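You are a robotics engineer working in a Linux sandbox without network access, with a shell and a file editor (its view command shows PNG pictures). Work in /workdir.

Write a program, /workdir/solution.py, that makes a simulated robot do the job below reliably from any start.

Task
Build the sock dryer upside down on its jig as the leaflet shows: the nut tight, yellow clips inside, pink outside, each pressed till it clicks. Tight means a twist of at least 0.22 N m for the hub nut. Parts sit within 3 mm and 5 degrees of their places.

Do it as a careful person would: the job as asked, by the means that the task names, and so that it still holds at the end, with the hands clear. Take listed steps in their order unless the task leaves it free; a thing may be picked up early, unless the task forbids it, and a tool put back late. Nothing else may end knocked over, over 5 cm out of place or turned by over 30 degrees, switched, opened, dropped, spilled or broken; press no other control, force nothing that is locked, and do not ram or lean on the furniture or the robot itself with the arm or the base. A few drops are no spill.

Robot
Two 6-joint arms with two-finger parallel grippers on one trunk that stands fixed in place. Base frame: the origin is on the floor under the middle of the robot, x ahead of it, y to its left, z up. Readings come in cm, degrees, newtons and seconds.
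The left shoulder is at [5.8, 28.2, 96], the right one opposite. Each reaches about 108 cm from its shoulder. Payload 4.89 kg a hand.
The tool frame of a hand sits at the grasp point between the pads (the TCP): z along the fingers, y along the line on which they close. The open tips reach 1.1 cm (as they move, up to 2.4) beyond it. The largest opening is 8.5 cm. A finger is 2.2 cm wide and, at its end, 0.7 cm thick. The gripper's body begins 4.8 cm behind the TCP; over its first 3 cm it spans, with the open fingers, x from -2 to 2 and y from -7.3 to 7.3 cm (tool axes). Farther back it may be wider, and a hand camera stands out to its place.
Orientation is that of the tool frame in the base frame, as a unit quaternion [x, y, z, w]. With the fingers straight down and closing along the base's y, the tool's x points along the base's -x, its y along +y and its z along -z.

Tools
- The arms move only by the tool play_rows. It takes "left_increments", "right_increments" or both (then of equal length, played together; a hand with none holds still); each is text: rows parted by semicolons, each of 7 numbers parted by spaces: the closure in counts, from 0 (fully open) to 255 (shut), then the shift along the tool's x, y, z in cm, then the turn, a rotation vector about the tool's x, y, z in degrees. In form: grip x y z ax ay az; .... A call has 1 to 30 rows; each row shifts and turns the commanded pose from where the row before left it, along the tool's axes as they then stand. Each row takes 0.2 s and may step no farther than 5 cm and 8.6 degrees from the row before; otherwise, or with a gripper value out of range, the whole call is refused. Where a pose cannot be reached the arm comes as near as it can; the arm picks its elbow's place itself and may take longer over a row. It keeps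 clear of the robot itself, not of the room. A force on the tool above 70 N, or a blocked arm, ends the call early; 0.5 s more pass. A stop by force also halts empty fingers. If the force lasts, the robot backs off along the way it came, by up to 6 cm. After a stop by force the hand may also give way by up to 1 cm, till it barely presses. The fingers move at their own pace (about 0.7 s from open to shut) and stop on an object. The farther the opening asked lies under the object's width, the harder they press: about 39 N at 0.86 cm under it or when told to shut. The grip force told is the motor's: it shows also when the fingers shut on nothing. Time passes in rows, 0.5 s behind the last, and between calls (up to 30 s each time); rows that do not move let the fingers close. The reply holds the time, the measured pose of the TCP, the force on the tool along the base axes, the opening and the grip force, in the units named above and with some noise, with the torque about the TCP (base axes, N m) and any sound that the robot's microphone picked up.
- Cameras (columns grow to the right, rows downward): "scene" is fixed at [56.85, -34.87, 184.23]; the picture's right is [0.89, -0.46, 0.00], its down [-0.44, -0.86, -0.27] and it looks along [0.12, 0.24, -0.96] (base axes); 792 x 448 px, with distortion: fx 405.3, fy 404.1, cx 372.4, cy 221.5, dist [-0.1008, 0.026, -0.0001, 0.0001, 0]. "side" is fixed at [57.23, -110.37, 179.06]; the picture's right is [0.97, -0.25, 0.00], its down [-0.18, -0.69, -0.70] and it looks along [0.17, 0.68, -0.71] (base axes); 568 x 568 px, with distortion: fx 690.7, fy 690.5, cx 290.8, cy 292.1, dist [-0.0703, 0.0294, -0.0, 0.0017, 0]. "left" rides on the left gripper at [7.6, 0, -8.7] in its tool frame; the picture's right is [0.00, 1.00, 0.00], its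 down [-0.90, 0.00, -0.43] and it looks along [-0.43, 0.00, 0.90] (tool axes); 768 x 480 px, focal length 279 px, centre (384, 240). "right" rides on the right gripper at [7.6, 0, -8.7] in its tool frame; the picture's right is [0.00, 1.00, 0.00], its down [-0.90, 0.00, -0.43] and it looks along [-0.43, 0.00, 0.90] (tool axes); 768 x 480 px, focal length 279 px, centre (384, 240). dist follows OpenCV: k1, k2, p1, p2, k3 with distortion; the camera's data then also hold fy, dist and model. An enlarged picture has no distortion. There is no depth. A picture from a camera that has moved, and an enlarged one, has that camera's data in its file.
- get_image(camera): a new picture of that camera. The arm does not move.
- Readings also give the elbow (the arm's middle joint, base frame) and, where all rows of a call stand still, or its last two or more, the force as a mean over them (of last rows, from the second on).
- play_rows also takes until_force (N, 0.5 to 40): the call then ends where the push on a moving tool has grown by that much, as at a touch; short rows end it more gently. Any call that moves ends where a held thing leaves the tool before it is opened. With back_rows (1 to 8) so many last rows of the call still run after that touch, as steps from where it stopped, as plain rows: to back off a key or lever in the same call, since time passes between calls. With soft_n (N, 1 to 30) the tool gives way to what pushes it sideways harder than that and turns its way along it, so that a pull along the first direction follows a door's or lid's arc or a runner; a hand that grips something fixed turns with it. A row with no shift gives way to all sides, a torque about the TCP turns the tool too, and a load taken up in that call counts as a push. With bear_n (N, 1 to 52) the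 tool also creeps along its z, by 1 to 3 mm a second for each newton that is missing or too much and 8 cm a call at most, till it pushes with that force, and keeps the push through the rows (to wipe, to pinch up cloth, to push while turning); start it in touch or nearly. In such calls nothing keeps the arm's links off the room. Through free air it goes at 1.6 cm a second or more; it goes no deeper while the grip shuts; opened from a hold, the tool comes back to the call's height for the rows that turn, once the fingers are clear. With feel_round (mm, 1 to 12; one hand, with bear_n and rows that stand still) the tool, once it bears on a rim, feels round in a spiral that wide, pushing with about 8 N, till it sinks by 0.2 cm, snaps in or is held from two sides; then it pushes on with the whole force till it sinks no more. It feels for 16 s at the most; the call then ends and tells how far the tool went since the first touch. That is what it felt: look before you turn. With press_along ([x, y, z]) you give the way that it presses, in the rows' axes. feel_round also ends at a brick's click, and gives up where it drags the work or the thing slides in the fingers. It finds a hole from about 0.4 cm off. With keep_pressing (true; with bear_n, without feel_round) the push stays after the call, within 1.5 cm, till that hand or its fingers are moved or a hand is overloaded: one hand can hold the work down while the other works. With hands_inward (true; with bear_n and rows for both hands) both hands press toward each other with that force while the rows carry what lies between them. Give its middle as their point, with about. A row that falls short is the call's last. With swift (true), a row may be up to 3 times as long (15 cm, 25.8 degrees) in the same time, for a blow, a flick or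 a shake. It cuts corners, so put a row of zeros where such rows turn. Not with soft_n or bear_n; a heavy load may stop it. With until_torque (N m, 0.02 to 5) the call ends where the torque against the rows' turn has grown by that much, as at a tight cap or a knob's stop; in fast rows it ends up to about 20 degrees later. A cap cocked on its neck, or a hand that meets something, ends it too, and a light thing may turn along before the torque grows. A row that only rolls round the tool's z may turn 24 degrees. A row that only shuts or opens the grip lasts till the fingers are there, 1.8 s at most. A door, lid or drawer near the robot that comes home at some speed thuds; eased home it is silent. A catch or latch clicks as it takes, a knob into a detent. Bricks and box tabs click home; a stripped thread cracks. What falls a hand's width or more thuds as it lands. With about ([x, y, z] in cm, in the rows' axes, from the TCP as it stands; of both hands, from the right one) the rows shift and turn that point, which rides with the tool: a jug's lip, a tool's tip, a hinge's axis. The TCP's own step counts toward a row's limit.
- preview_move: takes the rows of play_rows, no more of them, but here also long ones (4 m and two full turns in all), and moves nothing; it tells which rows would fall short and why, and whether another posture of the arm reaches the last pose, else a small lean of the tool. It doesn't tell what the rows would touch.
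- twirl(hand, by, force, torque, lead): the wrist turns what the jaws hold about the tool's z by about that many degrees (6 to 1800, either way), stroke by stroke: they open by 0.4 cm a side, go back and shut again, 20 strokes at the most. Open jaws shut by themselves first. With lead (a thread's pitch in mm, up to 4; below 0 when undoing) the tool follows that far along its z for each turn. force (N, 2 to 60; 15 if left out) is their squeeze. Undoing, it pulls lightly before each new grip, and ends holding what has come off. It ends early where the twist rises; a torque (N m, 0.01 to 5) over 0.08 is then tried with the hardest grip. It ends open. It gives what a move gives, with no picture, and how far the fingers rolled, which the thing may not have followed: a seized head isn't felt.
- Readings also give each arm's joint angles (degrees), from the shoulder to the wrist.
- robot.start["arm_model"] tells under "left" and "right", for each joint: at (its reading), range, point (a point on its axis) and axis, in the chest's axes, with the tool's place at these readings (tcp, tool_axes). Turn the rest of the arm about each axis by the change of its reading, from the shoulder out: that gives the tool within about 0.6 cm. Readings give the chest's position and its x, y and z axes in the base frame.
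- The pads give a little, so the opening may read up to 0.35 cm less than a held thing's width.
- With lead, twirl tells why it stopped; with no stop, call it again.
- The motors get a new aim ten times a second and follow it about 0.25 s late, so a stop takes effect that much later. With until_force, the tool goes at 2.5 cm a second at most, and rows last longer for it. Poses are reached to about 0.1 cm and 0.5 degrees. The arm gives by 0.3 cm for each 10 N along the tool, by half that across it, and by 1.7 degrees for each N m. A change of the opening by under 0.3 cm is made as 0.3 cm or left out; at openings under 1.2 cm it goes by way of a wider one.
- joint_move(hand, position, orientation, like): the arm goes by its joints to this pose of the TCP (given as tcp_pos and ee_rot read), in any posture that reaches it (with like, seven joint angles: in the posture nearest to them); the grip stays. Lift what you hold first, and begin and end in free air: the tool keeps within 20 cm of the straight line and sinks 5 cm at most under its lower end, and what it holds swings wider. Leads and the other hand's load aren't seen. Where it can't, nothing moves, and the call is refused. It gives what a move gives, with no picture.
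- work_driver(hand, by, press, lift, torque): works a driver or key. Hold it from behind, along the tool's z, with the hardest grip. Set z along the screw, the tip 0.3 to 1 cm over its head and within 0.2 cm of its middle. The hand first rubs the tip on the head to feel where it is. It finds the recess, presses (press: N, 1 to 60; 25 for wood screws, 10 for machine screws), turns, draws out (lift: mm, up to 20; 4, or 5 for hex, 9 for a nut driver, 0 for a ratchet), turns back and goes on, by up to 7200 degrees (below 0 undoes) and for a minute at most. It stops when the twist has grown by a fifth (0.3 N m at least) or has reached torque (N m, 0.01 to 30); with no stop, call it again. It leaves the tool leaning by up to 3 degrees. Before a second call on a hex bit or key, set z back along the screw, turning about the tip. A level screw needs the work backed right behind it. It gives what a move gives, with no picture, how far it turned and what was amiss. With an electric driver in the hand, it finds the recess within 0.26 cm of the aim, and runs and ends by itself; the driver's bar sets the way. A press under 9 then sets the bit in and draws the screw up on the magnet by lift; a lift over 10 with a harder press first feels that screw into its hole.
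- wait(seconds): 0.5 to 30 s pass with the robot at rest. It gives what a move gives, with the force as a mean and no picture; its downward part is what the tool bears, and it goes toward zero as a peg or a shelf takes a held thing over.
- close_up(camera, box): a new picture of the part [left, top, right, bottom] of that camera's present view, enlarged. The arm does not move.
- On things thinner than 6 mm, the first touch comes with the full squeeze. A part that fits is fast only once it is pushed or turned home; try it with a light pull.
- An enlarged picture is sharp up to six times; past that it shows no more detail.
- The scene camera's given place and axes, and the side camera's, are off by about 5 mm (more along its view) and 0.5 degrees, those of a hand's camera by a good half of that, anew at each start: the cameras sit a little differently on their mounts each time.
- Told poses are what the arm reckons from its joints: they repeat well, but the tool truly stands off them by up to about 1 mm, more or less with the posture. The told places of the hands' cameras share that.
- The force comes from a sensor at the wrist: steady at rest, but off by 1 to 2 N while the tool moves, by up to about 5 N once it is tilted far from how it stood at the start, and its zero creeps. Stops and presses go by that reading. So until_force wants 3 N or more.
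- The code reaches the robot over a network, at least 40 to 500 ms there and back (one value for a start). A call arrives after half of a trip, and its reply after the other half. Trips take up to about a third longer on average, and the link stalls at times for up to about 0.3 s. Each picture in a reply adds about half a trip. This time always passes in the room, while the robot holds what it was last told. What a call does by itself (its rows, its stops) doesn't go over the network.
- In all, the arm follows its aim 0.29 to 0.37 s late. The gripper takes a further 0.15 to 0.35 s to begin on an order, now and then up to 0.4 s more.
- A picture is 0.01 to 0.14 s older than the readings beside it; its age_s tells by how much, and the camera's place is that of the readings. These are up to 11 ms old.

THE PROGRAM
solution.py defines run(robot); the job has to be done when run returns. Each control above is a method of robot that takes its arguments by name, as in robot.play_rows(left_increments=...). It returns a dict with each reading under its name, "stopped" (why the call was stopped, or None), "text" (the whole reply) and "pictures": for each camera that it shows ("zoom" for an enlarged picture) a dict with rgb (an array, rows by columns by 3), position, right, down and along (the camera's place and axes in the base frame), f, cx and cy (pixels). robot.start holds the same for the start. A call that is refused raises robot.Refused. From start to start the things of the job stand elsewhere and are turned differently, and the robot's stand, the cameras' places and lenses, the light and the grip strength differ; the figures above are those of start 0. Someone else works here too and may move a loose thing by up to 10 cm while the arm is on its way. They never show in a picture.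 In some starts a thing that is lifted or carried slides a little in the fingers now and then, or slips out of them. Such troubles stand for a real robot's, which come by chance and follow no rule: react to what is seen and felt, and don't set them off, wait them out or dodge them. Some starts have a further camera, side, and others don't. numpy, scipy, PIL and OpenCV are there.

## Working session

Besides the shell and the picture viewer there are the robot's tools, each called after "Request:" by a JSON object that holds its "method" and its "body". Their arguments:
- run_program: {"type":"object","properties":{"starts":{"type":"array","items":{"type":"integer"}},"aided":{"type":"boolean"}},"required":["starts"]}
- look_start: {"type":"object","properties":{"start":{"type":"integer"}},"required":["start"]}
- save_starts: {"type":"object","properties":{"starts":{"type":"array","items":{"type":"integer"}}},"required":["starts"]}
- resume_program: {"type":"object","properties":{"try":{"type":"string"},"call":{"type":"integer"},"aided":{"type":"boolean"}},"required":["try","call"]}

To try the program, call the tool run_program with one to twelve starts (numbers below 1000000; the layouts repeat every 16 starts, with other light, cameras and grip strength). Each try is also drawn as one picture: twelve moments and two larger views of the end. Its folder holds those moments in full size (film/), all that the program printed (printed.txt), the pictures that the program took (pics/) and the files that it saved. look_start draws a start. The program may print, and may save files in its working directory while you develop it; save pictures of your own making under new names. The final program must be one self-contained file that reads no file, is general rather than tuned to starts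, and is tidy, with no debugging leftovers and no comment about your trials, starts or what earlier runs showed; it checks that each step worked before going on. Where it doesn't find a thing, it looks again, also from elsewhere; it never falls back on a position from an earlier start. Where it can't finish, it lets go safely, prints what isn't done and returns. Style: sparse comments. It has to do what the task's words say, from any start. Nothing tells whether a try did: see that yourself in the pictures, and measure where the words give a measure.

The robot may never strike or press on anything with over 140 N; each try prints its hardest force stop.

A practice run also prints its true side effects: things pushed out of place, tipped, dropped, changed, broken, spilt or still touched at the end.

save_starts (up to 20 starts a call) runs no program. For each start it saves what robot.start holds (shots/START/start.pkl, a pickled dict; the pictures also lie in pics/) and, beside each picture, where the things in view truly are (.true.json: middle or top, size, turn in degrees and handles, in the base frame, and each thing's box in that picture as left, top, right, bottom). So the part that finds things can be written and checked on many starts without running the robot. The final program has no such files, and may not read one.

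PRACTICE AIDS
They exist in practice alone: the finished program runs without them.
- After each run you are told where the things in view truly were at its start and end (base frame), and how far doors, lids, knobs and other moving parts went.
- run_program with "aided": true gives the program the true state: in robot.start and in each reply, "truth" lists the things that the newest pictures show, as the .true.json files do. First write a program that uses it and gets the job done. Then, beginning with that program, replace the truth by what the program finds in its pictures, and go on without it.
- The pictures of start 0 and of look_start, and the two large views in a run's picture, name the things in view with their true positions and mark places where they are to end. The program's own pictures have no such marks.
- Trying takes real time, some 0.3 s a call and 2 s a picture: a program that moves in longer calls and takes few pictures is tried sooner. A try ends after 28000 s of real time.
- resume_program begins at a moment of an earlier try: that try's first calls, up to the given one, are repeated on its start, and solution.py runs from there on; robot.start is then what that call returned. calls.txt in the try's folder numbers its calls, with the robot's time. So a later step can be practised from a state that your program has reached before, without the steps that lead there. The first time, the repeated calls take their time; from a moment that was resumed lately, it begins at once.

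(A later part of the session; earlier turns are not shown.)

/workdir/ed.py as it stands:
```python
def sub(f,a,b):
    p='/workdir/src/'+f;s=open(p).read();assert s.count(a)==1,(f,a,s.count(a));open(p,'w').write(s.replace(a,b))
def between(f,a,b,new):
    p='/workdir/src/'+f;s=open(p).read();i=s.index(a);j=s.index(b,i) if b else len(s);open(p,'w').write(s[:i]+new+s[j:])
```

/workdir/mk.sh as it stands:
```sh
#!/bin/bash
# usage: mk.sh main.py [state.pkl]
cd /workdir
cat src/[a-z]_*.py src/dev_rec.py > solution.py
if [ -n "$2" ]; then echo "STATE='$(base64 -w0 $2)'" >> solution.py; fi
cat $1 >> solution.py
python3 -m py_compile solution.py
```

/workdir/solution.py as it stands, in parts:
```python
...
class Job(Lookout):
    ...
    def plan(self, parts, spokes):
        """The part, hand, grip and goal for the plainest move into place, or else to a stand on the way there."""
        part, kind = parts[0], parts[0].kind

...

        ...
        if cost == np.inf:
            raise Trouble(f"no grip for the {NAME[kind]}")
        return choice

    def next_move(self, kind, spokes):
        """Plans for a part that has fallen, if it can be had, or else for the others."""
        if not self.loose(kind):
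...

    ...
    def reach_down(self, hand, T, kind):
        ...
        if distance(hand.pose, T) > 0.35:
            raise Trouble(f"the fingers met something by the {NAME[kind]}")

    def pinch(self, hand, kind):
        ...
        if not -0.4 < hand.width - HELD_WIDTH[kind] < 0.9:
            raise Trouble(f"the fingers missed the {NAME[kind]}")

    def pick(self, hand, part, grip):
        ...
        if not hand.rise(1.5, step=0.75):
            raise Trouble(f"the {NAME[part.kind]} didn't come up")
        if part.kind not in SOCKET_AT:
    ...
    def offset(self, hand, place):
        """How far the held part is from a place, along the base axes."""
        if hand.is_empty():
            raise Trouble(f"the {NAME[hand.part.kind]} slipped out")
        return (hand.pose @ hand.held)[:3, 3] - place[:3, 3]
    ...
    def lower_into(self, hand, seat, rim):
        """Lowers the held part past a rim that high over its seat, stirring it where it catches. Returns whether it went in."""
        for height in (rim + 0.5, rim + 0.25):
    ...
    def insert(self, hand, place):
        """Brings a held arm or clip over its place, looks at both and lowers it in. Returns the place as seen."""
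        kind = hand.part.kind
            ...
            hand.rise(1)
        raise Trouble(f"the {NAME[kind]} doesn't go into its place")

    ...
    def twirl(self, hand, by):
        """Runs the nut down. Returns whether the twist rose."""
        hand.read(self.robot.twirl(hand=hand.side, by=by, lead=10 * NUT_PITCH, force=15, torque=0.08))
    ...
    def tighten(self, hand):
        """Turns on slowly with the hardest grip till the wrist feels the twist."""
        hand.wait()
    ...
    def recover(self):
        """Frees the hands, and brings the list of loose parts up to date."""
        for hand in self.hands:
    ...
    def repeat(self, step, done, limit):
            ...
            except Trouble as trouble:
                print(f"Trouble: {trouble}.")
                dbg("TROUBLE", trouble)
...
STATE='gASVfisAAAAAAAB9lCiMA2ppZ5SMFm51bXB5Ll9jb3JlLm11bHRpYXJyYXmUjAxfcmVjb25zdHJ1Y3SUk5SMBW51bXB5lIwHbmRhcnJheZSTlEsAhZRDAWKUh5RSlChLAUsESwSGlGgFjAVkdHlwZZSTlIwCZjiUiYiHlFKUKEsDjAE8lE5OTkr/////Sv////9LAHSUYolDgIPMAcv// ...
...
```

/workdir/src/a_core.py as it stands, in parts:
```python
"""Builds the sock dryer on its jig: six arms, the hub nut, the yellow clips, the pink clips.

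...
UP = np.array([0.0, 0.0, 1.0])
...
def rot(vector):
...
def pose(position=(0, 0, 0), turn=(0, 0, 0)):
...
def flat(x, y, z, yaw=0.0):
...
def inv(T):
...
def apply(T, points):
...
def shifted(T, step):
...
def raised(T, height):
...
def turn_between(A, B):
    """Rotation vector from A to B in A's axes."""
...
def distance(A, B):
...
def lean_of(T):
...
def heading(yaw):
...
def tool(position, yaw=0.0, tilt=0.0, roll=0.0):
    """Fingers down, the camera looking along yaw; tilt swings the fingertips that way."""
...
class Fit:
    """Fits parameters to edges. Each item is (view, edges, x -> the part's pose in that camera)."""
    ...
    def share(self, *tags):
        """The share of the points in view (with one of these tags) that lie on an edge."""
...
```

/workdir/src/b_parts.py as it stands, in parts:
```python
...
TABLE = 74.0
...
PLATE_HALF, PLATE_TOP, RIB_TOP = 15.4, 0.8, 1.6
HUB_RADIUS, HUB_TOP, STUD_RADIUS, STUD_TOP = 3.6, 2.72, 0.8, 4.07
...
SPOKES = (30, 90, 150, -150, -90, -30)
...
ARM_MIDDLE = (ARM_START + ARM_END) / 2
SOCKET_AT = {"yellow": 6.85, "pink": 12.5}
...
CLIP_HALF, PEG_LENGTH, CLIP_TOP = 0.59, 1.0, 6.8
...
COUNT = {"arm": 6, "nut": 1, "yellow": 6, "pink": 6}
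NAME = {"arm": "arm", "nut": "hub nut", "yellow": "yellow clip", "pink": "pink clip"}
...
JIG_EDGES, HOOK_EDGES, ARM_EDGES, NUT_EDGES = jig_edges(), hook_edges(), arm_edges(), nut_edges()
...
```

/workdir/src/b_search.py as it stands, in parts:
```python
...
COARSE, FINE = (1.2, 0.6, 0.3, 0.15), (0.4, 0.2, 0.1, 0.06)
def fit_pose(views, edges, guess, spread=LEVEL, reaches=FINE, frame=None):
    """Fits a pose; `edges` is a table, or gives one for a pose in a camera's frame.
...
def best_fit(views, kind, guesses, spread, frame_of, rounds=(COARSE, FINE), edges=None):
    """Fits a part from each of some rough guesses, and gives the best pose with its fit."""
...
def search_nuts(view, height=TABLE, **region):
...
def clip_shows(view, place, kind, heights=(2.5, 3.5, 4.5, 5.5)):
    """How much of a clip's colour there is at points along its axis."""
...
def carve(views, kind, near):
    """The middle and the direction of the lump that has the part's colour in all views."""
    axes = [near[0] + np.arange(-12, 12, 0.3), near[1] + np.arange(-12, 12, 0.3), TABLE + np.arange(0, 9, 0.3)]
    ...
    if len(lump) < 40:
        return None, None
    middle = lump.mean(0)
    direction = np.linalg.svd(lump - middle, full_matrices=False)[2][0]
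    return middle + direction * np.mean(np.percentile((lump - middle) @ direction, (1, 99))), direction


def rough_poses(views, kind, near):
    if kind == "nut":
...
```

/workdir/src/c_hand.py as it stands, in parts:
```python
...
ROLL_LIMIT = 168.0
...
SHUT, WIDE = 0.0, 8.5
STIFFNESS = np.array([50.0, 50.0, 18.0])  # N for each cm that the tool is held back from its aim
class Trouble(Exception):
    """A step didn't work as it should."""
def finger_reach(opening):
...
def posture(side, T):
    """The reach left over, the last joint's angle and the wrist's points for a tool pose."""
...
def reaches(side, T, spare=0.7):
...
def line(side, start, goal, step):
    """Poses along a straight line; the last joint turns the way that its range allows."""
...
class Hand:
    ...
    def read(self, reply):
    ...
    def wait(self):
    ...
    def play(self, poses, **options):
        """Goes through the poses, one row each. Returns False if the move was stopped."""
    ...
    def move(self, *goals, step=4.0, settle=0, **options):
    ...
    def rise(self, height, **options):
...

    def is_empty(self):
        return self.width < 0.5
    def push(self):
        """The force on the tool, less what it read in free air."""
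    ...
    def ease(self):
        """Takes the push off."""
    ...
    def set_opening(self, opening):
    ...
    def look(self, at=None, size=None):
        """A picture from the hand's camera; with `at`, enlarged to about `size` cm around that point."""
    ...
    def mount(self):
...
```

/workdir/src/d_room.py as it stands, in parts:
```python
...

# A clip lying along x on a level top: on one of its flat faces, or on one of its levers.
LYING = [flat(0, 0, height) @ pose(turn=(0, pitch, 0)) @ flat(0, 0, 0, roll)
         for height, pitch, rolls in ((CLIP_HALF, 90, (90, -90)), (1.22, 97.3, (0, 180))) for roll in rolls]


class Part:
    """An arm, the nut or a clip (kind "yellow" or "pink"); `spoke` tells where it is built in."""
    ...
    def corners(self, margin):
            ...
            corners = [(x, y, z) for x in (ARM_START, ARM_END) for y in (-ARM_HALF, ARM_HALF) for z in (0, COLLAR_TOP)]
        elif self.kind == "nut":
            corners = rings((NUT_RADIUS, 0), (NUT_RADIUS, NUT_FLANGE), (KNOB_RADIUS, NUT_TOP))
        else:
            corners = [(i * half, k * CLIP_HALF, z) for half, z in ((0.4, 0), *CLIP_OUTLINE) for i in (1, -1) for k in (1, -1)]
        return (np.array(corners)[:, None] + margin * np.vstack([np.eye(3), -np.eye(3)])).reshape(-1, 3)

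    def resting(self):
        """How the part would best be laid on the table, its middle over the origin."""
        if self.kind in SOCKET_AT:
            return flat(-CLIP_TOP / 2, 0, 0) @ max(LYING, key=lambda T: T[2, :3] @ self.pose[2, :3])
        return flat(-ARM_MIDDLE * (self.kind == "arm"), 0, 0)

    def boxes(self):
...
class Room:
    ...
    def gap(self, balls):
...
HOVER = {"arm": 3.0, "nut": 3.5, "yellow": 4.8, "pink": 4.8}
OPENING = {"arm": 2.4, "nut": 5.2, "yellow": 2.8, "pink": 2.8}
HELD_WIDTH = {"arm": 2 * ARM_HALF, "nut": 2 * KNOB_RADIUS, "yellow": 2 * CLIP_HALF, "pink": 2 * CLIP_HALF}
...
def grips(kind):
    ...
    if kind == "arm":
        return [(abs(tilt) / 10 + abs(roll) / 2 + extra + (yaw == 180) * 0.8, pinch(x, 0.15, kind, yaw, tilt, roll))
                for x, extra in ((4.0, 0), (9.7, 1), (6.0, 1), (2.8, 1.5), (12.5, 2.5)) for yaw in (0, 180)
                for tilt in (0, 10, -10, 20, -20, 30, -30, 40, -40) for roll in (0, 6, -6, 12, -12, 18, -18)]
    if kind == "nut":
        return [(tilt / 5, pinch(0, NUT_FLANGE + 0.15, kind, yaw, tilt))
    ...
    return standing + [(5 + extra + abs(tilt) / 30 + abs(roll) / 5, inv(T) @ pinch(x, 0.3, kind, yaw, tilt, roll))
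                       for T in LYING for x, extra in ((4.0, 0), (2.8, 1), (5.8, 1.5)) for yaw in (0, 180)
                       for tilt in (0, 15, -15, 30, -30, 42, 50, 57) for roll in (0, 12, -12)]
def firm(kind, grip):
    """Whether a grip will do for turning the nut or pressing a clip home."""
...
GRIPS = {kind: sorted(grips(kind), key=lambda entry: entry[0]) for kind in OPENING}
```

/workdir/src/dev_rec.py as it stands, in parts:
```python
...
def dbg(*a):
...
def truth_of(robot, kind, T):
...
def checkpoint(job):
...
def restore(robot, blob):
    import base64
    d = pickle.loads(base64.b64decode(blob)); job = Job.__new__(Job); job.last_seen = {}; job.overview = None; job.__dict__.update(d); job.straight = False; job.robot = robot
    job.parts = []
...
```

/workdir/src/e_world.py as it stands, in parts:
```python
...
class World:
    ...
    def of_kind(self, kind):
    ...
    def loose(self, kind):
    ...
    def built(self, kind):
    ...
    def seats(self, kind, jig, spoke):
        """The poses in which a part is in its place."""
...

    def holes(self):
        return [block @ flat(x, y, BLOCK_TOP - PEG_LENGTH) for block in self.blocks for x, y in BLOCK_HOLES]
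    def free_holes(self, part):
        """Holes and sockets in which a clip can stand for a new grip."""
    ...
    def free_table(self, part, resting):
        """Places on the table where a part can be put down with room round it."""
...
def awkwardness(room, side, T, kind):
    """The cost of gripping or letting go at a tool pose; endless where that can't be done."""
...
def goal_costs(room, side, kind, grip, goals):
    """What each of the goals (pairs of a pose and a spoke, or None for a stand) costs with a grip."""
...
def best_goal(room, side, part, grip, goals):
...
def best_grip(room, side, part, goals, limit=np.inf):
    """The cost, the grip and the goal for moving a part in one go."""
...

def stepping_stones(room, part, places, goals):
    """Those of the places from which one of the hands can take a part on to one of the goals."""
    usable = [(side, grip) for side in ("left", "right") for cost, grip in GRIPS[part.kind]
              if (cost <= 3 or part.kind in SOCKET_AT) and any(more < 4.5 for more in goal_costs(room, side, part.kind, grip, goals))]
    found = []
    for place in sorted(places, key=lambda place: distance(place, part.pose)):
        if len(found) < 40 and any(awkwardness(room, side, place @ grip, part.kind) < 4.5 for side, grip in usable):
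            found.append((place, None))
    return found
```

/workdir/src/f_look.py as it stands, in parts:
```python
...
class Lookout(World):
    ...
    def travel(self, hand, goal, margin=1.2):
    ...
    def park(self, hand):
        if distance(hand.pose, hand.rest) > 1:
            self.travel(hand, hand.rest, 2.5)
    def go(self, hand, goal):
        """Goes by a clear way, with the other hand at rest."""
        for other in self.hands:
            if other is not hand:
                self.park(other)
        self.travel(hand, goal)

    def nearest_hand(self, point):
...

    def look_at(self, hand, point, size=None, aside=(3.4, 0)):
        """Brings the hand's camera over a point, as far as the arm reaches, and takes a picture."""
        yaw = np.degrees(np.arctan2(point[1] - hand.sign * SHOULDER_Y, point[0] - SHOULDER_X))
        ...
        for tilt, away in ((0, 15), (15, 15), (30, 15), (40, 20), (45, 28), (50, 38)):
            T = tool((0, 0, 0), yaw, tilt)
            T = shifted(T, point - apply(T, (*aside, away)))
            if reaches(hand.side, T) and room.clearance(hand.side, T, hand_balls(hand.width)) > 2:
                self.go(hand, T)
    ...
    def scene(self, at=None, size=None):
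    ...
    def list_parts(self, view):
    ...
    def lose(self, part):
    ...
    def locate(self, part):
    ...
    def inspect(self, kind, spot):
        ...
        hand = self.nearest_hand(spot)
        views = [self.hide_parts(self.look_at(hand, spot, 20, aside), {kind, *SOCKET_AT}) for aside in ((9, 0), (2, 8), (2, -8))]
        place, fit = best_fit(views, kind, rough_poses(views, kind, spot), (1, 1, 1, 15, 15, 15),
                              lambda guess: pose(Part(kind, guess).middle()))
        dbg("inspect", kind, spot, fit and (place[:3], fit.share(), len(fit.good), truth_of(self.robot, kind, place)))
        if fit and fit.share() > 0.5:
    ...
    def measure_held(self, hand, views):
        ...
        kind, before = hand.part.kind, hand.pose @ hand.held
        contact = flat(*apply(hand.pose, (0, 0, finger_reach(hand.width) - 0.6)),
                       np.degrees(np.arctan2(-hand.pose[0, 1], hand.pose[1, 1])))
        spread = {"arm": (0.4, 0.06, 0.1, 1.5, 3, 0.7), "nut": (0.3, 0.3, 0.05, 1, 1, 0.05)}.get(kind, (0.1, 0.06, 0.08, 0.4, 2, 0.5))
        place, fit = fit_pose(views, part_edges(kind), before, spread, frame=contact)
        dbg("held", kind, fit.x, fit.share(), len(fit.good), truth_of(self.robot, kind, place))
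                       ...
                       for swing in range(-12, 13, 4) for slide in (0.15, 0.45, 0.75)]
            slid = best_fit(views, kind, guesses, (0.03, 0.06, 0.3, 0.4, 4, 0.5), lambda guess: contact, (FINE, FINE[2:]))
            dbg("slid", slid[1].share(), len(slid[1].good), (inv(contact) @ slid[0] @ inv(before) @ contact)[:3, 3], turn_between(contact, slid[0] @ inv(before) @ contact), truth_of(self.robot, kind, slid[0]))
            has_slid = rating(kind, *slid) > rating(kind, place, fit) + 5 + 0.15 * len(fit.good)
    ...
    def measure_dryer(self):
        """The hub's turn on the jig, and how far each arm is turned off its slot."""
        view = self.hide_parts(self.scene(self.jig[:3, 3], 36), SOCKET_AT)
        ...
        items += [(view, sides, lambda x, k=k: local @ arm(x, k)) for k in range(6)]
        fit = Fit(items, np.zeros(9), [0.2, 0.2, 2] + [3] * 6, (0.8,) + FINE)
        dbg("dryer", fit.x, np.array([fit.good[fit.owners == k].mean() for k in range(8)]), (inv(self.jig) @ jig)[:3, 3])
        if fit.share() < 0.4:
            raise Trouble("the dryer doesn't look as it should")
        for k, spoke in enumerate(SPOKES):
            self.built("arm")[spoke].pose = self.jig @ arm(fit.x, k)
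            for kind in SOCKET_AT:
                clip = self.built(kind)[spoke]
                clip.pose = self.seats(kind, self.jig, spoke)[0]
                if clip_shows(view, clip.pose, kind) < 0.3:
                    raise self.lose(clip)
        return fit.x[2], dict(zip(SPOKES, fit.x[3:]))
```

```bash
cd /workdir; python3 - <<'F'
from ed import *
# ---- search
between('b_search.py','def rough_poses',None,'''def ways_to_lie(kind, axis):
    """Poses of an arm or a clip that has its middle at the origin of `axis` and its length along x."""
    ends = [axis, axis @ flat(0, 0, 0, 180)]
    if kind == "arm":
        return [T @ pose(turn=(roll, 0, 0)) @ flat(-ARM_MIDDLE, 0, -0.6) for T in ends for roll in range(0, 360, 45)]
    return [T @ pose(turn=(0, 90, 0)) @ flat(0, 0, -CLIP_TOP / 2, roll) for T in ends for roll in range(0, 180, 30)]


def fit_fallen(views, kind, near):
    """The pose and the fit of a part that lies anyhow near a point."""
    def fit(guesses):
        return best_fit(views, kind, guesses, (1, 1, 1, 15, 15, 15), lambda guess: pose(Part(kind, guess).middle()),
                        edges=arm_outline if kind == "arm" else None)

    if kind == "nut":
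        return fit([place for height in (0, 1.4, 2.8)
                    for _, place in search_nuts(views[0], TABLE + height, middle=near, half=(8, 8))[:2]])
    axis = carve(views, kind, near)
    if axis is None:
        return None, None
    place, _ = fit(ways_to_lie(kind, axis))
    return fit(ways_to_lie(kind, place @ inv(ways_to_lie(kind, np.eye(4))[0])))
''')
sub('b_search.py','"""The middle and the direction of the lump that has the part\'s colour in all views."""','"""A frame at the middle of the lump that has the part\'s colour in all views, with x along it."""')
sub('b_search.py','''        return None, None
    middle = lump.mean(0)
    direction = np.linalg.svd(lump - middle, full_matrices=False)[2][0]
    return middle + direction * np.mean(np.percentile((lump - middle) @ direction, (1, 99))), direction
''','''        return None
    middle = lump.mean(0)
    along = np.linalg.svd(lump - middle, full_matrices=False)[2][0]
    middle += along * np.mean(np.percentile((lump - middle) @ along, (1, 99)))
    yaw, slope = np.degrees([np.arctan2(along[1], along[0]), np.arcsin(along[2])])
    return flat(*middle, yaw) @ pose(turn=(0, -slope, 0))
''')
# ---- room
sub('d_room.py','''# A clip lying along x on a level top: on one of its flat faces, or on one of its levers.
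LYING = [flat(0, 0, height) @ pose(turn=(0, pitch, 0)) @ flat(0, 0, 0, roll)
         for height, pitch, rolls in ((CLIP_HALF, 90, (90, -90)), (1.22, 97.3, (0, 180))) for roll in rolls]
''','''# Parts lying along x on a level top: a clip on a flat face or on a lever, an arm upright, on a side or on its back.
CLIP_LYING = [flat(0, 0, height) @ pose(turn=(0, pitch, 0)) @ flat(0, 0, 0, roll)
              for height, pitch, rolls in ((CLIP_HALF, 90, (90, -90)), (1.22, 97.3, (0, 180))) for roll in rolls]
ARM_LYING = [flat(0, 0, height) @ pose(turn=(roll, 0, 0)) @ flat(0, 0, -0.6)
             for height, roll in ((0.6, 0), (0.7, 90), (0.7, -90), (0.8, 180))]
''')
sub('d_room.py','''        if self.kind in SOCKET_AT:
            return flat(-CLIP_TOP / 2, 0, 0) @ max(LYING, key=lambda T: T[2, :3] @ self.pose[2, :3])
        return flat(-ARM_MIDDLE * (self.kind == "arm"), 0, 0)
''','''        if self.kind == "nut":
            return np.eye(4)
        middle, ways = (ARM_MIDDLE, ARM_LYING) if self.kind == "arm" else (CLIP_TOP / 2, CLIP_LYING)
        return flat(-middle, 0, 0) @ max(ways, key=lambda T: T[2, :3] @ self.pose[2, :3])
''')
sub('d_room.py','for T in LYING for x','for T in CLIP_LYING for x')
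sub('d_room.py','''        return [(abs(tilt) / 10 + abs(roll) / 2 + extra + (yaw == 180) * 0.8, pinch(x, 0.15, kind, yaw, tilt, roll))
                for x, extra in ((4.0, 0), (9.7, 1), (6.0, 1), (2.8, 1.5), (12.5, 2.5)) for yaw in (0, 180)
                for tilt in (0, 10, -10, 20, -20, 30, -30, 40, -40) for roll in (0, 6, -6, 12, -12, 18, -18)]
''','''        spots = ((4.0, 0), (9.7, 1), (2.8, 1.5), (6.0, 1), (12.5, 2.5))
        return [(abs(tilt) / 10 + abs(roll) / 2 + extra + (yaw == 180) * 0.8, inv(T) @ pinch(x, 0.15, kind, yaw, tilt, roll))
                for T in ARM_LYING for x, extra in (spots if 45 > lean_of(T) else spots[:3]) for yaw in (0, 180)
                for tilt in (0, 10, -10, 20, -20, 30, -30, 40, -40) for roll in (0, 6, -6, 12, -12, 18, -18)]
''')
# ---- world
between('e_world.py','def stepping_stones',None,'''def stepping_stones(room, part, places, goals):
    """Those of the places from which a hand can take a part on to one of its goals, which are given by side."""
    usable = [(side, grip) for side in goals for cost, grip in GRIPS[part.kind] if (cost <= 3 or part.kind in SOCKET_AT)
              and any(more < 4.5 for more in goal_costs(room, side, part.kind, grip, goals[side]))]
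    found = []
    for place in sorted(places, key=lambda place: distance(place, part.pose)):
        if len(found) < 40 and any(awkwardness(room, side, place @ grip, part.kind) < 4.5 for side, grip in usable):
            found.append((place, None))
    return found
''')
sub('e_world.py','''    def holes(self):''','''    def meetings(self, part, sign):
        """Poses in which a hand can hold out an arm so that the other hand gets it a quarter turn nearer to upright."""
        places = [self.jig @ pose((-8, 0, 7), (-45 * sign, 0, 0)) @ flat(0, 0, -0.7, yaw) @ part.resting() for yaw in (0, 180)]
        return [place for place in places if place[:3, 2] @ (0, -sign, 1) > -0.7]

    def holes(self):''')
# ---- look
sub('f_look.py','''    def look_at(self, hand, point, size=None, aside=(3.4, 0)):
        """Brings the hand's camera over a point, as far as the arm reaches, and takes a picture."""''','''    def look_at(self, hand, point, size=None, turn=None):
        """Brings the hand's camera over a point, or with `turn` to a side of it, as far as the arm reaches."""''')
sub('f_look.py','''            T = tool((0, 0, 0), yaw, tilt)
            T = shifted(T, point - apply(T, (*aside, away)))
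''','''            T = tool((0, 0, 0), yaw, tilt) @ flat(0, 0, 0, turn or 0)
            T = shifted(T, point - apply(T, (3.4 if turn is None else -1, 0, away)))
''')
sub('f_look.py','''        views = [self.hide_parts(self.look_at(hand, spot, 20, aside), {kind, *SOCKET_AT}) for aside in ((9, 0), (2, 8), (2, -8))]
        place, fit = best_fit(views, kind, rough_poses(views, kind, spot), (1, 1, 1, 15, 15, 15),
                              lambda guess: pose(Part(kind, guess).middle()))
''','''        views = [self.hide_parts(self.look_at(hand, spot, 20, turn), {kind, *SOCKET_AT}) for turn in (-115, 0, 115)]
        place, fit = fit_fallen(views, kind, spot)
''')
sub('f_look.py','''        for other in self.hands:
            if other is not hand:
                self.park(other)
        self.travel(hand, goal)
''','''        self.park(self.other(hand))
        self.travel(hand, goal)

    def other(self, hand):
        return self.hands[hand is self.hands[0]]
''')
sub('f_look.py','''        contact = flat(*apply(hand.pose, (0, 0, finger_reach(hand.width) - 0.6)),
                       np.degrees(np.arctan2(-hand.pose[0, 1], hand.pose[1, 1])))
        spread = {"arm": (0.4, 0.06, 0.1, 1.5, 3, 0.7), "nut": (0.3, 0.3, 0.05, 1, 1, 0.05)}.get(kind, (0.1, 0.06, 0.08, 0.4, 2, 0.5))
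''','''        contact = hand.contact()
        spread = {"arm": (0.4, 0.08, 0.1, 1.5, 3, 1), "nut": (0.3, 0.3, 0.05, 1, 1, 0.05)}.get(kind, (0.1, 0.06, 0.08, 0.4, 2, 0.5))
''')
sub('f_look.py','''            slid = best_fit(views, kind, guesses, (0.03, 0.06, 0.3, 0.4, 4, 0.5), lambda guess: contact, (FINE, FINE[2:]))
''','''            spread = (0.3, 0.15, 0.3, 1.5, 4, 1.5) if kind == "arm" else (0.03, 0.06, 0.3, 0.4, 4, 0.5)
            slid = best_fit(views, kind, guesses, spread, lambda guess: contact, (FINE, FINE[2:]))
''')
sub('c_hand.py','''    def is_empty(self):''','''    def contact(self):
        """A frame where the pads hold a part, with y along their closing and x level."""
        closing = self.pose[:3, 1]
        level = np.cross(closing, UP) / np.linalg.norm(np.cross(closing, UP))
        return pose(apply(self.pose, (0, 0, finger_reach(self.width) - 0.6)),
                    np.column_stack([level, closing, np.cross(level, closing)]))

    def is_empty(self):''')
sub('f_look.py','''        fit = Fit(items, np.zeros(9), [0.2, 0.2, 2] + [3] * 6, (0.8,) + FINE)
''','''        spread = [0.2, 0.2, 2] + [3] * 6
        fits = [Fit(items, [0] * 3 + [swing] * 6, spread, (0.8,) + FINE) for swing in (-4, 0, 4)]
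        swings = [max(fits, key=lambda fit: fit.good[fit.owners == 2 + k].sum()).x[3 + k] for k in range(6)]
        fit = Fit(items, [0] * 3 + swings, spread, FINE)
''')
between('f_look.py','''        for k, spoke in enumerate(SPOKES):
            self.built("arm")[spoke].pose''',None,'''        for k, spoke in enumerate(SPOKES):
            self.built("arm")[spoke].pose = self.jig @ arm(fit.x, k)
        for kind in SOCKET_AT:
            for spoke, clip in self.built(kind).items():
                clip.pose = self.seats(kind, self.jig, spoke)[0]
                if clip_shows(view, clip.pose, kind).max() < 0.3:
                    raise self.lose(clip)
        return dict(zip(SPOKES, fit.x[3:]))
''')
sub('f_look.py','''"""The hub's turn on the jig, and how far each arm is turned off its slot."""''','''"""Looks at the whole dryer from above. Returns how far each arm is turned off its slot."""''')
F
cat > src/g_job.py <<'F'


# ---------------------------------------------------------------- the job

NUT_TORQUE, NUT_PITCH = 0.38, 0.2
PRESS_LIMIT = 52.0
OFF_SLOT, OFF_RIB = 0.9, 0.22
MEETING = "meeting"


class Job(Lookout):
    def __init__(self, robot):
        super().__init__(robot)
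        self.tight = False
        self.swings_left, self.straight_with = 24, 0
        self.doubts = []

    # ---- picking up and putting down

    def choose(self, parts, goals):
        options = []
        for part in parts:
            for hand in self.hands:
                cost, grip, goal = best_grip(self.room(part), hand.side, part, goals[hand.side])
                options.append((cost + 1.5 * hand.is_at_rest(), part, hand, grip, goal))
        return min(options, key=lambda option: option[0])

    def goals(self, hand, part, spokes):
        if part.kind == "arm" and lean_of(part.pose) > 45:
            return [(place, MEETING) for place in self.meetings(part, hand.sign)]
        return [(seat, spoke) for spoke in spokes for seat in self.seats(part.kind, hand.jig, spoke)]

    def plan(self, parts, spokes):
        """The part, hand, grip and goal for the plainest move into place, or else to a stand on the way there."""
        part, kind = parts[0], parts[0].kind
        goals = {hand.side: self.goals(hand, part, spokes) for hand in self.hands}
        cost, *choice = self.choose(parts, goals)
        for in_holes in (kind in SOCKET_AT, False):
            if cost == np.inf:
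                places = self.free_holes(part) if in_holes else self.free_table(part, part.resting())
                goals = dict.fromkeys(goals, stepping_stones(self.room(part), part, places, goals))
                cost, *choice = self.choose(parts, goals)
        dbg("plan", kind, cost, choice[1].side, choice[2] is not None and (choice[2][:3, 3], choice[2][:3, 0], choice[2][:3, 2], choice[3][0][:3, 3], choice[3][1]))
        if cost == np.inf:
            raise Trouble(f"no grip for the {NAME[kind]}")
        return choice

    def next_move(self, kind, spokes):
        """Plans for a part that has fallen, if it can be had, or else for the others."""
        if not self.loose(kind):
            self.find_again(kind)
        others = [part for part in self.loose(kind) if not part.fallen]
        for part in self.loose(kind):
            try:
                if part.fallen:
                    return self.plan([part], spokes)
            except Trouble:
                if not others:
                    raise
        if kind not in SOCKET_AT:
            others = [min(others, key=lambda part: (part.middle()[1] > 0, part.middle()[0]))]
            self.locate(others[0])
        return self.plan(others, spokes)

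    def hover(self, hand, part, grip):
        hand.opening = OPENING[part.kind]
        self.go(hand, raised(part.pose @ grip, HOVER[part.kind]))

    def reach_down(self, hand, T, kind):
        hand.move(raised(T, HOVER[kind] - 0.5))
        hand.move(T, until_force=5)
        if distance(hand.pose, T) > 0.35:
            raise Trouble(f"the fingers met something by the {NAME[kind]}")

    def pinch(self, hand, kind):
        hand.set_opening(SHUT)
        if not -0.4 < hand.width - HELD_WIDTH[kind] < 0.9:
            raise Trouble(f"the fingers missed the {NAME[kind]}")

    def take(self, hand, part):
        """Shuts the fingers, which draws the part to their middle."""
        self.pinch(hand, part.kind)
        hand.part, hand.held = part, inv(hand.pose) @ part.pose
        x, _, z = apply(inv(part.pose), hand.contact()[:3, 3])
        hand.held[1, 3] -= apply(hand.held, (x, 0, 0.6) if part.kind == "arm" else (0, 0, z))[1]

    def pick(self, hand, part, grip):
        self.hover(hand, part, grip)
        self.measure(hand, part, (0.8,) + FINE)
        self.reach_down(hand, part.pose @ grip, part.kind)
        self.measure(hand, part)
        self.take(hand, part)
        if not hand.rise(1.5, step=0.75):
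            raise Trouble(f"the {NAME[part.kind]} didn't come up")
        if part.kind not in SOCKET_AT:
            self.check_held(hand)

    def check_held(self, hand):
        point = apply(hand.pose @ hand.held, (3, 0, 0.6) if hand.part.kind == "arm" else (0, 0, 2))
        has_slid = self.measure_held(hand, [hand.look(point, 12)])
        if hand.part.kind == "nut" and (has_slid or lean_of(hand.part.pose) > 4):
            raise Trouble("the nut sits askew in the fingers")

    def let_go(self, hand, kind):
        hand.part = None
        hand.set_opening(OPENING[kind])
        hand.rise(HOVER[kind], step=1.5, settle=1)

    def offset(self, hand, place):
        """How far the held part is from a place, along the base axes."""
        if hand.is_empty():
            raise Trouble(f"the {NAME[hand.part.kind]} slipped out")
        return (hand.pose @ hand.held)[:3, 3] - place[:3, 3]

    def spare_place(self, hand):
        """A free place on the table for what the hand holds, or None."""
        part = hand.part
        part.pose = hand.pose @ hand.held
        upright = part.kind in SOCKET_AT and lean_of(part.pose) < 45
        level = Part(part.kind, pose(turn=Rotation.align_vectors([UP], [-hand.pose[:3, 2]])[0].as_matrix()) @ part.pose)
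        places = self.free_table(part, np.eye(4) if upright else level.resting())
        cost, goal = best_goal(self.room(part), hand.side, part, inv(hand.held), [(place, None) for place in places])
        return goal[0] if cost < np.inf else None

    def put_down(self, hand, place):
        part = hand.part
        self.go(hand, raised(place, 2) @ inv(hand.held))
        hand.move(raised(place, -0.2) @ inv(hand.held), until_force=4)
        part.pose, part.fallen = place, lean_of(place) > 45
        self.let_go(hand, part.kind)

    def lower_into(self, hand, seat, rim):
        """Lowers the held part past a rim that high over its seat, stirring it where it catches. Returns whether it went in."""
        for height in (rim + 0.5, rim + 0.25):
            hand.move(raised(seat, height) @ inv(hand.held), settle=1)
        dbg("off", self.offset(hand, seat))
        hand.free_force, hand.heard = hand.force, ""
        hand.move(raised(seat, -0.3) @ inv(hand.held), step=0.2, until_force=6)
        dbg("off", self.offset(hand, seat))
        for radius in (0.07, 0.13, 0.2, 0.3):
            if self.offset(hand, seat)[2] < 0.3:
                break
            middle = raised(seat, self.offset(hand, seat)[2]) @ inv(hand.held)
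            hand.play([shifted(middle, radius * heading(angle)) for angle in range(0, 390, 30)] + [middle] * 2,
                      bear_n=4, press_along=(-hand.pose[2, :3]).round(3).tolist())
            dbg("stir", radius, self.offset(hand, seat))
        return self.offset(hand, seat)[2] < 0.45

    def insert(self, hand, place):
        """Brings a held arm or clip over its place, looks at both and lowers it in. Returns the place as seen."""
        kind = hand.part.kind
        for _ in range(3):
            seat = self.aim_arm(hand, place) if kind == "arm" else self.aim_clip(hand, place)
            if self.lower_into(hand, seat, HUB_TOP - RIB_TOP if kind == "arm" else PEG_LENGTH):
                return seat
            hand.rise(1)
        raise Trouble(f"the {NAME[kind]} doesn't go into its place")

    # ---- arms

    def add_arm(self):
        part, hand, grip, (place, spoke) = self.next_move("arm", [spoke for spoke in SPOKES if spoke not in self.built("arm")])
        self.pick(hand, part, grip)
        if spoke is None:
            return self.put_down(hand, place)
        if spoke == MEETING:
            return self.hand_over(hand, place)
        part.pose = seat = self.insert(hand, place)
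        part.fallen = False
        self.let_go(hand, "arm")
        self.measure(hand, part, (0.8,) + FINE)
        dbg("seated", (inv(seat) @ part.pose)[:3, 3], turn_between(seat, part.pose))
        if distance(part.pose, seat) > 0.3:
            raise self.lose(part)
        part.pose, part.spoke = self.jig @ inv(hand.jig) @ part.pose, spoke

    def aim_arm(self, hand, place):
        self.go(hand, raised(place, 2.6) @ inv(hand.held))
        views = [hand.look(), hand.look(apply(place, (0.5, 0, 1.5)), 8)]
        self.measure_held(hand, views)
        return self.measure_jig(hand, views) @ inv(hand.jig) @ place

    def hand_over(self, giver, place):
        """Passes an arm to the other hand, which lays it down a quarter turn nearer to upright."""
        part, taker = giver.part, self.other(giver)
        self.go(giver, place @ inv(giver.held))
        self.check_held(giver)
        giver.move(place @ inv(giver.held), settle=1)
        part.pose = taker.jig @ inv(giver.jig) @ giver.pose @ giver.held
        spot = 9.7 if inv(giver.held)[0, 3] < ARM_MIDDLE else 4.0
        frame = pose(apply(part.pose, (spot, 0, 0.6)), self.jig[:3, :3] @ rot((-45 * taker.sign, 0, 0)))
        grip = frame @ pinch(0, -0.5, "arm", 0, 0)
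        taker.opening = OPENING["arm"] + 0.6
        self.travel(taker, grip @ flat(0, 0, -9))
        taker.move(grip @ flat(0, 0, -2.5))
        taker.move(grip, until_force=5)
        try:
            self.take(taker, part)
        except Trouble:
            taker.set_opening(OPENING["arm"])
            taker.move(grip @ flat(0, 0, -9))
            raise
        giver.part = None
        giver.set_opening(OPENING["arm"])
        giver.move(giver.pose @ flat(0, 0, -9), step=1.5)
        self.park(giver)
        self.check_held(taker)
        place = self.spare_place(taker)
        if place is None:
            raise Trouble("no free place for the arm")
        self.put_down(taker, place)

    # ---- the nut

    def add_nut(self):
        part, hand, grip, (place, spoke) = self.next_move("nut", [0])
        self.pick(hand, part, grip)
        if spoke is None:
            return self.put_down(hand, place)
        self.go(hand, raised(place, 2.8) @ inv(hand.held))
        self.check_held(hand)
        for height in (1.9, 1.6):
            hand.move(raised(place, height) @ inv(hand.held), settle=1)
        hand.move(raised(place, 0.6) @ inv(hand.held), step=0.2, until_force=4)
        dbg("off", self.offset(hand, place))
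        part.pose, hand.part = shifted(place, self.offset(hand, place)), None
        self.twirl(hand, 400)
        part.spoke, part.fallen = 0, False
        self.let_go(hand, "nut")

    def twirl(self, hand, by):
        """Runs the nut down. Returns whether the twist rose."""
        hand.read(self.robot.twirl(hand=hand.side, by=by, lead=10 * NUT_PITCH, force=15, torque=0.08))
        hand.opening = OPENING["nut"]
        return "rose" in hand.text

    def turn_nut(self):
        part = self.built("nut")[0]
        hand = min(self.hands, key=lambda hand: distance(hand.pose, part.pose))
        seat = self.seats("nut", hand.jig, 0)[0]
        grip = min((grip for cost, grip in GRIPS["nut"] if cost == 0), key=lambda grip: abs(posture(hand.side, seat @ grip)[1] + 40))
        hand.opening = OPENING["nut"]
        self.go(hand, raised(seat @ grip, HOVER["nut"]))
        place, fit = fit_pose([hand.look(apply(seat, (0, 0, 1)), 10)], NUT_EDGES, raised(seat, part.pose[2, 3] - seat[2, 3]),
                              (0.06, 0.06, 1, 1, 1, 0.05), (0.8,) + FINE)
        dbg("nut", fit.x, fit.share(), place[:3, 3] - seat[:3, 3], truth_of(self.robot, "nut", place))
        if fit.share() < 0.35:
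            raise self.lose(part)
        part.pose, height = place, max(0.0, place[2, 3] - seat[2, 3])
        self.reach_down(hand, raised(seat @ grip, height), "nut")
        if height > 0.12 and not self.twirl(hand, 720):
            part.pose = raised(seat, max(0.0, height - 2 * NUT_PITCH))
        else:
            hand.move(seat @ grip, until_force=5)
            self.tighten(hand)
            part.pose = seat
        self.let_go(hand, "nut")

    def tighten(self, hand):
        """Turns on slowly with the hardest grip till the wrist feels the twist."""
        hand.wait()
        rest, peak, turned = hand.torque[2], 0.0, 0.0
        self.pinch(hand, "nut")
        while peak < NUT_TORQUE and posture(hand.side, hand.pose)[1] < ROLL_LIMIT - 20 and turned < 200:
            step = 8 if turned > 10 and peak < 0.08 else 3
            hand.play([hand.pose @ flat(0, 0, 0, step)])
            peak, turned = max(peak, hand.torque[2] - rest), turned + step
        dbg("tight", peak)
        self.tight = peak > 0.32

    # ---- clips

    def add_clip(self, kind):
        spoke = max((spoke for spoke in SPOKES if spoke not in self.built(kind)),
                    key=lambda spoke: self.seats(kind, self.jig, spoke)[0][0, 3])
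        part, hand, grip, (place, spoke) = self.next_move(kind, [spoke])
        self.pick(hand, part, grip)
        if lean_of(place) > 45:
            return self.put_down(hand, place)
        part.pose = self.insert(hand, place)
        part.fallen = False
        clicked = spoke is not None and self.press(hand)
        self.let_go(hand, kind)
        if clicked:
            part.spoke = spoke
        else:
            self.measure(hand, part)
        if spoke is not None and not clicked:
            part.spoke = spoke
            self.doubts.append(f"a {NAME[kind]} stands in its socket, but no click was heard")

    def aim_clip(self, hand, place):
        """Looks from a height at which nothing hides the clip's peg."""
        room = self.room(hand.part)
        for height in (2, 3.5, 5, 6.5):
            over = raised(place, height)
            sight = np.linspace(over[:3, 3], (over @ inv(hand.held) @ hand.mount())[:3, 3], 30)
            if room.gap(np.column_stack([sight, np.zeros(30)])) > 0.5:
                break
        self.go(hand, over @ inv(hand.held))
        views = [hand.look(), hand.look(apply(over, (0, 0, 2.5)), 12)]
        self.measure_held(hand, [self.hide_parts(view, {hand.part.kind}, but=hand.part) for view in views][1:])
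        return self.measure_hole(hand, [self.hide_parts(view, SOCKET_AT) for view in views], place)

    def press(self, hand):
        """Presses straight down, harder step by step, with a new grip if need be. Returns whether the clip clicked."""
        start = hand.pose
        for _ in range(3):
            while "snap" not in hand.heard and hand.push()[2] < PRESS_LIMIT and start[2, 3] - hand.pose[2, 3] < 0.8:
                side = 0.7 * hand.push()[:2] / STIFFNESS[:2]
                if not hand.play([shifted(hand.pose, (*side, -0.6 if hand.push()[2] < 10 else -0.3))] * 2):
                    break
            dbg("pressed", hand.push(), start[2, 3] - hand.pose[2, 3], hand.heard)
            hand.ease()
            if "snap" in hand.heard:
                return True
            hand.set_opening(OPENING[hand.part.kind])
            hand.move(start, settle=1)
            self.pinch(hand, hand.part.kind)
        return False

    # ---- lining up

    def straighten(self):
        """Checks the dryer, and swings back the arm that the nut or a hand has dragged farthest out of line."""
        swings = self.measure_dryer()
        misses = {spoke: apply(inv(self.jig @ flat(0, 0, 0, spoke)) @ arm.pose, (SOCKET_AT["pink"], 0, 0))[1]
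                  for spoke, arm in self.built("arm").items()}
        dbg("misses", np.array([misses[s] for s in SPOKES]))
        spoke = max(SPOKES, key=lambda spoke: max(abs(swings[spoke]) / OFF_SLOT, abs(misses[spoke]) / OFF_RIB))
        if abs(swings[spoke]) > OFF_SLOT or abs(misses[spoke]) > OFF_RIB:
            if self.swings_left:
                self.swings_left -= 1
                return self.swing(spoke, -(swings[spoke] + np.degrees(misses[spoke] / SOCKET_AT["pink"])) / 2)
            self.doubts.append(f"an arm is {abs(swings[spoke]):.1f} degrees out of line")
        self.straight_with = self.built_count()

    def swing(self, spoke, turn):
        """Turns an arm about its pin, by its outer part or by its pink clip."""
        arm = self.built("arm")[spoke]
        handle = self.built("pink").get(spoke, arm)
        room = self.room(handle)
        options = [(cost + awkwardness(room, hand.side, handle.pose @ grip, handle.kind) + 1.5 * hand.is_at_rest(), hand, grip)
                   for hand in self.hands for cost, grip in GRIPS[handle.kind]
                   if firm(handle.kind, grip) and (inv(arm.pose) @ handle.pose @ grip)[0, 3] > 8]
        cost, hand, grip = min(options, key=lambda option: option[0])
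        if cost == np.inf:
            raise Trouble("no grip to line up an arm")
        self.hover(hand, handle, grip)
        place = hand.jig @ inv(self.jig) @ handle.pose
        self.reach_down(hand, place @ grip, handle.kind)
        self.pinch(hand, handle.kind)
        motion = arm.pose @ flat(0, 0, 0, turn + 0.15 * np.sign(turn)) @ inv(arm.pose)
        hand.move(motion @ place @ grip, step=0.1, settle=2, until_force=12)
        for part in [arm] + [self.built(kind)[spoke] for kind in SOCKET_AT if spoke in self.built(kind)]:
            part.pose = motion @ part.pose
        self.let_go(hand, handle.kind)

    # ---- the whole job

    def free(self, hand):
        """Sets down what the hand holds, however it sits in the fingers, and draws the hand clear."""
        hand.wait()
        part = hand.part
        if part and not hand.is_empty():
            place = self.spare_place(hand)
            if place is not None:
                self.go(hand, raised(place, 4) @ inv(hand.held))
            hand.rise(TABLE - 1.5 - apply(hand.pose @ hand.held, part.corners(0))[:, 2].min(), until_force=4)
        if part:
            part.pose, hand.part = hand.pose @ hand.held, None
            self.lose(part)
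        if hand.opening == SHUT:
            hand.set_opening(max(hand.width + 1, 2.4))
        if hand.pose[2, 3] < TABLE + 9:
            hand.rise(4, step=1.5)

    def recover(self):
        """Frees the hands, and brings the list of loose parts up to date."""
        dropped = [hand.part.kind for hand in self.hands if hand.part]
        for hand in self.hands:
            self.free(hand)
        checkpoint(self)
        for kind in dropped:
            self.find_again(kind)
        self.list_parts(self.scene())
        for kind in list(self.last_seen):
            if len(self.of_kind(kind)) < COUNT[kind]:
                self.find_again(kind)
        self.last_seen.clear()

    def built_count(self):
        return sum(part.spoke is not None for part in self.parts)

    def steps_left(self):
        steps = [(self.jig is not None and self.hands[1].jig is not None and self.blocks, "finding the jig", self.find_fixtures),
                 (len(self.built("arm")) == 6, "the arms", self.add_arm),
                 (self.built("nut"), "the hub nut", self.add_nut),
                 (self.tight, "tightening the nut", self.turn_nut),
                 (self.straight_with or self.built("yellow"), "lining up the arms", self.straighten),
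                 (len(self.built("yellow")) == 6, "the yellow clips", lambda: self.add_clip("yellow")),
                 (len(self.built("pink")) == 6, "the pink clips", lambda: self.add_clip("pink")),
                 (self.straight_with == sum(COUNT.values()), "the last check", self.straighten)]
        return [(name, step) for done, name, step in steps if not done]

    def build(self):
        troubles = 0
        for _ in range(110):
            if not self.steps_left() or troubles > 7:
                break
            try:
                if troubles and self.blocks:
                    self.recover()
                self.steps_left()[0][1]()
                troubles = 0
                checkpoint(self)
            except (Trouble, self.robot.Refused) as trouble:
                print(f"Trouble: {trouble}.")
                dbg("TROUBLE", trouble)
                troubles += 1

    def finish(self):
        for hand in self.hands:
            try:
                self.free(hand)
                self.park(hand)
            except (Trouble, self.robot.Refused) as trouble:
                print(f"Trouble: {trouble}.")
        missing = [name for name, _ in self.steps_left()] + self.doubts
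        print("Not done: " + "; ".join(missing) + "." if missing else "The dryer is built.")
F
python3 - <<'F'
from ed import *
sub('c_hand.py','''    def is_empty(self):''','''    def is_at_rest(self):
        return distance(self.pose, self.rest) < 1

    def is_empty(self):''')
sub('f_look.py','if distance(hand.pose, hand.rest) > 1:','if not hand.is_at_rest():')
sub('dev_rec.py','job.straight = False;','job.doubts = []; job.swings_left = 24; job.straight_with = d.get("straight_with", 0);')
F
cat > t1.py <<'F'
def main(robot):
    job=Job(robot)
    job.build();job.finish()
F
cat > t2.py <<'F'
def main(robot):
    job=restore(robot,STATE)
    job.recover()
    job.build();job.finish()
F
cat > t3.py <<'F'
def main(robot):
    job=restore(robot,STATE)
    job.recover()
    for k in range(2):
        job.add_arm();checkpoint(job)
F
./mk.sh t3.py runs/020_start4/state_51.pkl
```

```text
(no output)
```

Request:
{"method": "resume_program", "body": {"try": "runs/020_start4", "call": 51, "aided": true}}

```text
start 4: the program ran to its end; ended at 104 s after 9 calls; force stops 0; side effects: none; picture: runs/023_start4/film.png
truly, at the start (base frame, cm): dryer arm middle [70.2, 23.4, 74.7], turned 69.0 degrees; dryer arm middle [64.2, -24.6, 74.7], turned -71.0 degrees; dryer arm middle [93.5, 43.3, 74.7], turned -8.0 degrees; dryer arm middle [83.5, -17.9, 74.7], turned -159.0 degrees; dryer arm middle [73.3, 39.7, 74.7], turned 74.0 degrees; dryer arm middle [68.5, -42.5, 74.7], turned 95.0 degrees; hub nut middle [106.8, 34.5, 75.2], turned -164.0 degrees; yellow sock clip middle [80.0, 38.0, 78.0], turned -90.0 degrees; yellow sock clip middle [80.0, 32.5, 78.0], turned -90.0 degrees; yellow sock clip middle [80.0, 27.0, 78.0], turned -90.0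 degrees; yellow sock clip middle [85.6, 38.0, 78.0], turned -90.0 degrees; yellow sock clip middle [85.6, 32.5, 78.0], turned -90.0 degrees; yellow sock clip middle [85.6, 27.0, 78.0], turned -90.0 degrees; pink sock clip middle [80.0, -25.0, 78.0], turned -90.0 degrees; pink sock clip middle [80.0, -30.5, 78.0], turned -90.0 degrees; pink sock clip middle [80.0, -36.0, 78.0], turned -90.0 degrees
truly, at the end (base frame, cm): dryer arm middle [70.2, 23.4, 74.7], turned 69.0 degrees; dryer arm middle [70.6, 5.4, 76.3], turned 150.0 degrees; dryer arm middle [93.5, 43.3, 74.7], turned -8.0 degrees; dryer arm middle [83.5, -17.9, 74.7], turned -159.0 degrees; dryer arm middle [73.3, 39.7, 74.7], turned 74.0 degrees; dryer arm middle [67.8, -42.6, 74.7], turned 101.0 degrees; hub nut middle [106.8, 34.5, 75.2], turned -164.0 degrees; yellow sock clip middle [80.0, 38.0, 78.0], turned -90.0 degrees; yellow sock clip middle [80.0, 32.5, 78.0], turned -90.0 degrees; yellow sock clip middle [80.0, 27.0, 78.0], turned -90.0 degrees; yellow sock clip middle [85.6, 38.0, 78.0], turned -90.0 degrees; yellow sock clip middle [85.6, 32.5, 78.0], turned -90.0 degrees; yellow sock clip middle [85.6, 27.0, 78.0], turned -90.0 degrees; pink sock clip middle [80.0, -25.0, 78.0], turned -90.0 degrees; pink sock clip middle [80.0, -30.5, 78.0], turned -90.0 degrees; pink sock clip middle [80.0, -36.0, 78.0], turned -90.0 degrees
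~~~~~~~~~~~~~^^^^^^^^^^^^^^^^^^^^^^^^^^^^^^^^^^^^^^^^^^^^^^^^^^^^^^^^^^^^^^^^^^^^^^
  File "solution.py", line 1415, in next_move
    self.locate(others[0])
    ~~~~~~~~~~~^^^^^^^^^^^
  File "solution.py", line 1234, in locate
    raise self.lose(part)
<run_path>.Trouble: the arm isn't where it was
```

```bash
cd /workdir; cat > t3.py <<'F'
def main(robot):
    job=restore(robot,STATE)
    job.hands[1].opening=2.4
    job.find_again('arm')
    job.add_arm();checkpoint(job)
    job.add_arm();checkpoint(job)
F
./mk.sh t3.py runs/020_start4/state_51.pkl
```

```text
(no output)
```

Request:
{"method": "resume_program", "body": {"try": "runs/020_start4", "call": 51, "aided": true}}

```text
start 4: the program ran to its end; ended at 147 s after 30 calls; force stops 0; side effects: none; picture: runs/024_start4/film.png
truly, at the start (base frame, cm): dryer arm middle [70.2, 23.4, 74.7], turned 69.0 degrees; dryer arm middle [64.2, -24.6, 74.7], turned -71.0 degrees; dryer arm middle [93.5, 43.3, 74.7], turned -8.0 degrees; dryer arm middle [83.5, -17.9, 74.7], turned -159.0 degrees; dryer arm middle [73.3, 39.7, 74.7], turned 74.0 degrees; dryer arm middle [68.5, -42.5, 74.7], turned 95.0 degrees; hub nut middle [106.8, 34.5, 75.2], turned -164.0 degrees; yellow sock clip middle [80.0, 38.0, 78.0], turned -90.0 degrees; yellow sock clip middle [80.0, 32.5, 78.0], turned -90.0 degrees; yellow sock clip middle [80.0, 27.0, 78.0], turned -90.0 degrees; yellow sock clip middle [85.6, 38.0, 78.0], turned -90.0 degrees; yellow sock clip middle [85.6, 32.5, 78.0], turned -90.0 degrees; yellow sock clip middle [85.6, 27.0, 78.0], turned -90.0 degrees; pink sock clip middle [80.0, -25.0, 78.0], turned -90.0 degrees; pink sock clip middle [80.0, -30.5, 78.0], turned -90.0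 degrees; pink sock clip middle [80.0, -36.0, 78.0], turned -90.0 degrees
truly, at the end (base frame, cm): dryer arm middle [70.2, 23.4, 74.7], turned 69.0 degrees; dryer arm middle [70.6, 5.4, 76.3], turned 150.0 degrees; dryer arm middle [93.5, 43.3, 74.7], turned -8.0 degrees; dryer arm middle [83.5, -17.9, 74.7], turned -159.0 degrees; dryer arm middle [73.3, 39.7, 74.7], turned 74.0 degrees; dryer arm middle [66.3, -16.6, 75.1], turned 70.0 degrees; hub nut middle [106.8, 34.5, 75.2], turned -164.0 degrees; yellow sock clip middle [80.0, 38.0, 78.0], turned -90.0 degrees; yellow sock clip middle [80.0, 32.5, 78.0], turned -90.0 degrees; yellow sock clip middle [80.0, 27.0, 78.0], turned -90.0 degrees; yellow sock clip middle [85.6, 38.0, 78.0], turned -90.0 degrees; yellow sock clip middle [85.6, 32.5, 78.0], turned -90.0 degrees; yellow sock clip middle [85.6, 27.0, 78.0], turned -90.0 degrees; pink sock clip middle [80.0, -25.0, 78.0], turned -90.0 degrees; pink sock clip middle [80.0, -30.5, 78.0], turned -90.0 degrees; pink sock clip middle [80.0, -36.0, 78.0], turned -90.0 degrees
^^^^^^^^^^^^^^^^^^^^^^^^^^^^^^^^^^^^^^
  File "solution.py", line 1106, in go
    self.travel(hand, goal)
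    ~~~~~~~~~~~^^^^^^^^^^^^
  File "solution.py", line 1094, in travel
    raise Trouble(f"the {hand.side} hand was stopped on its way")
<run_path>.Trouble: the left hand was stopped on its way
```

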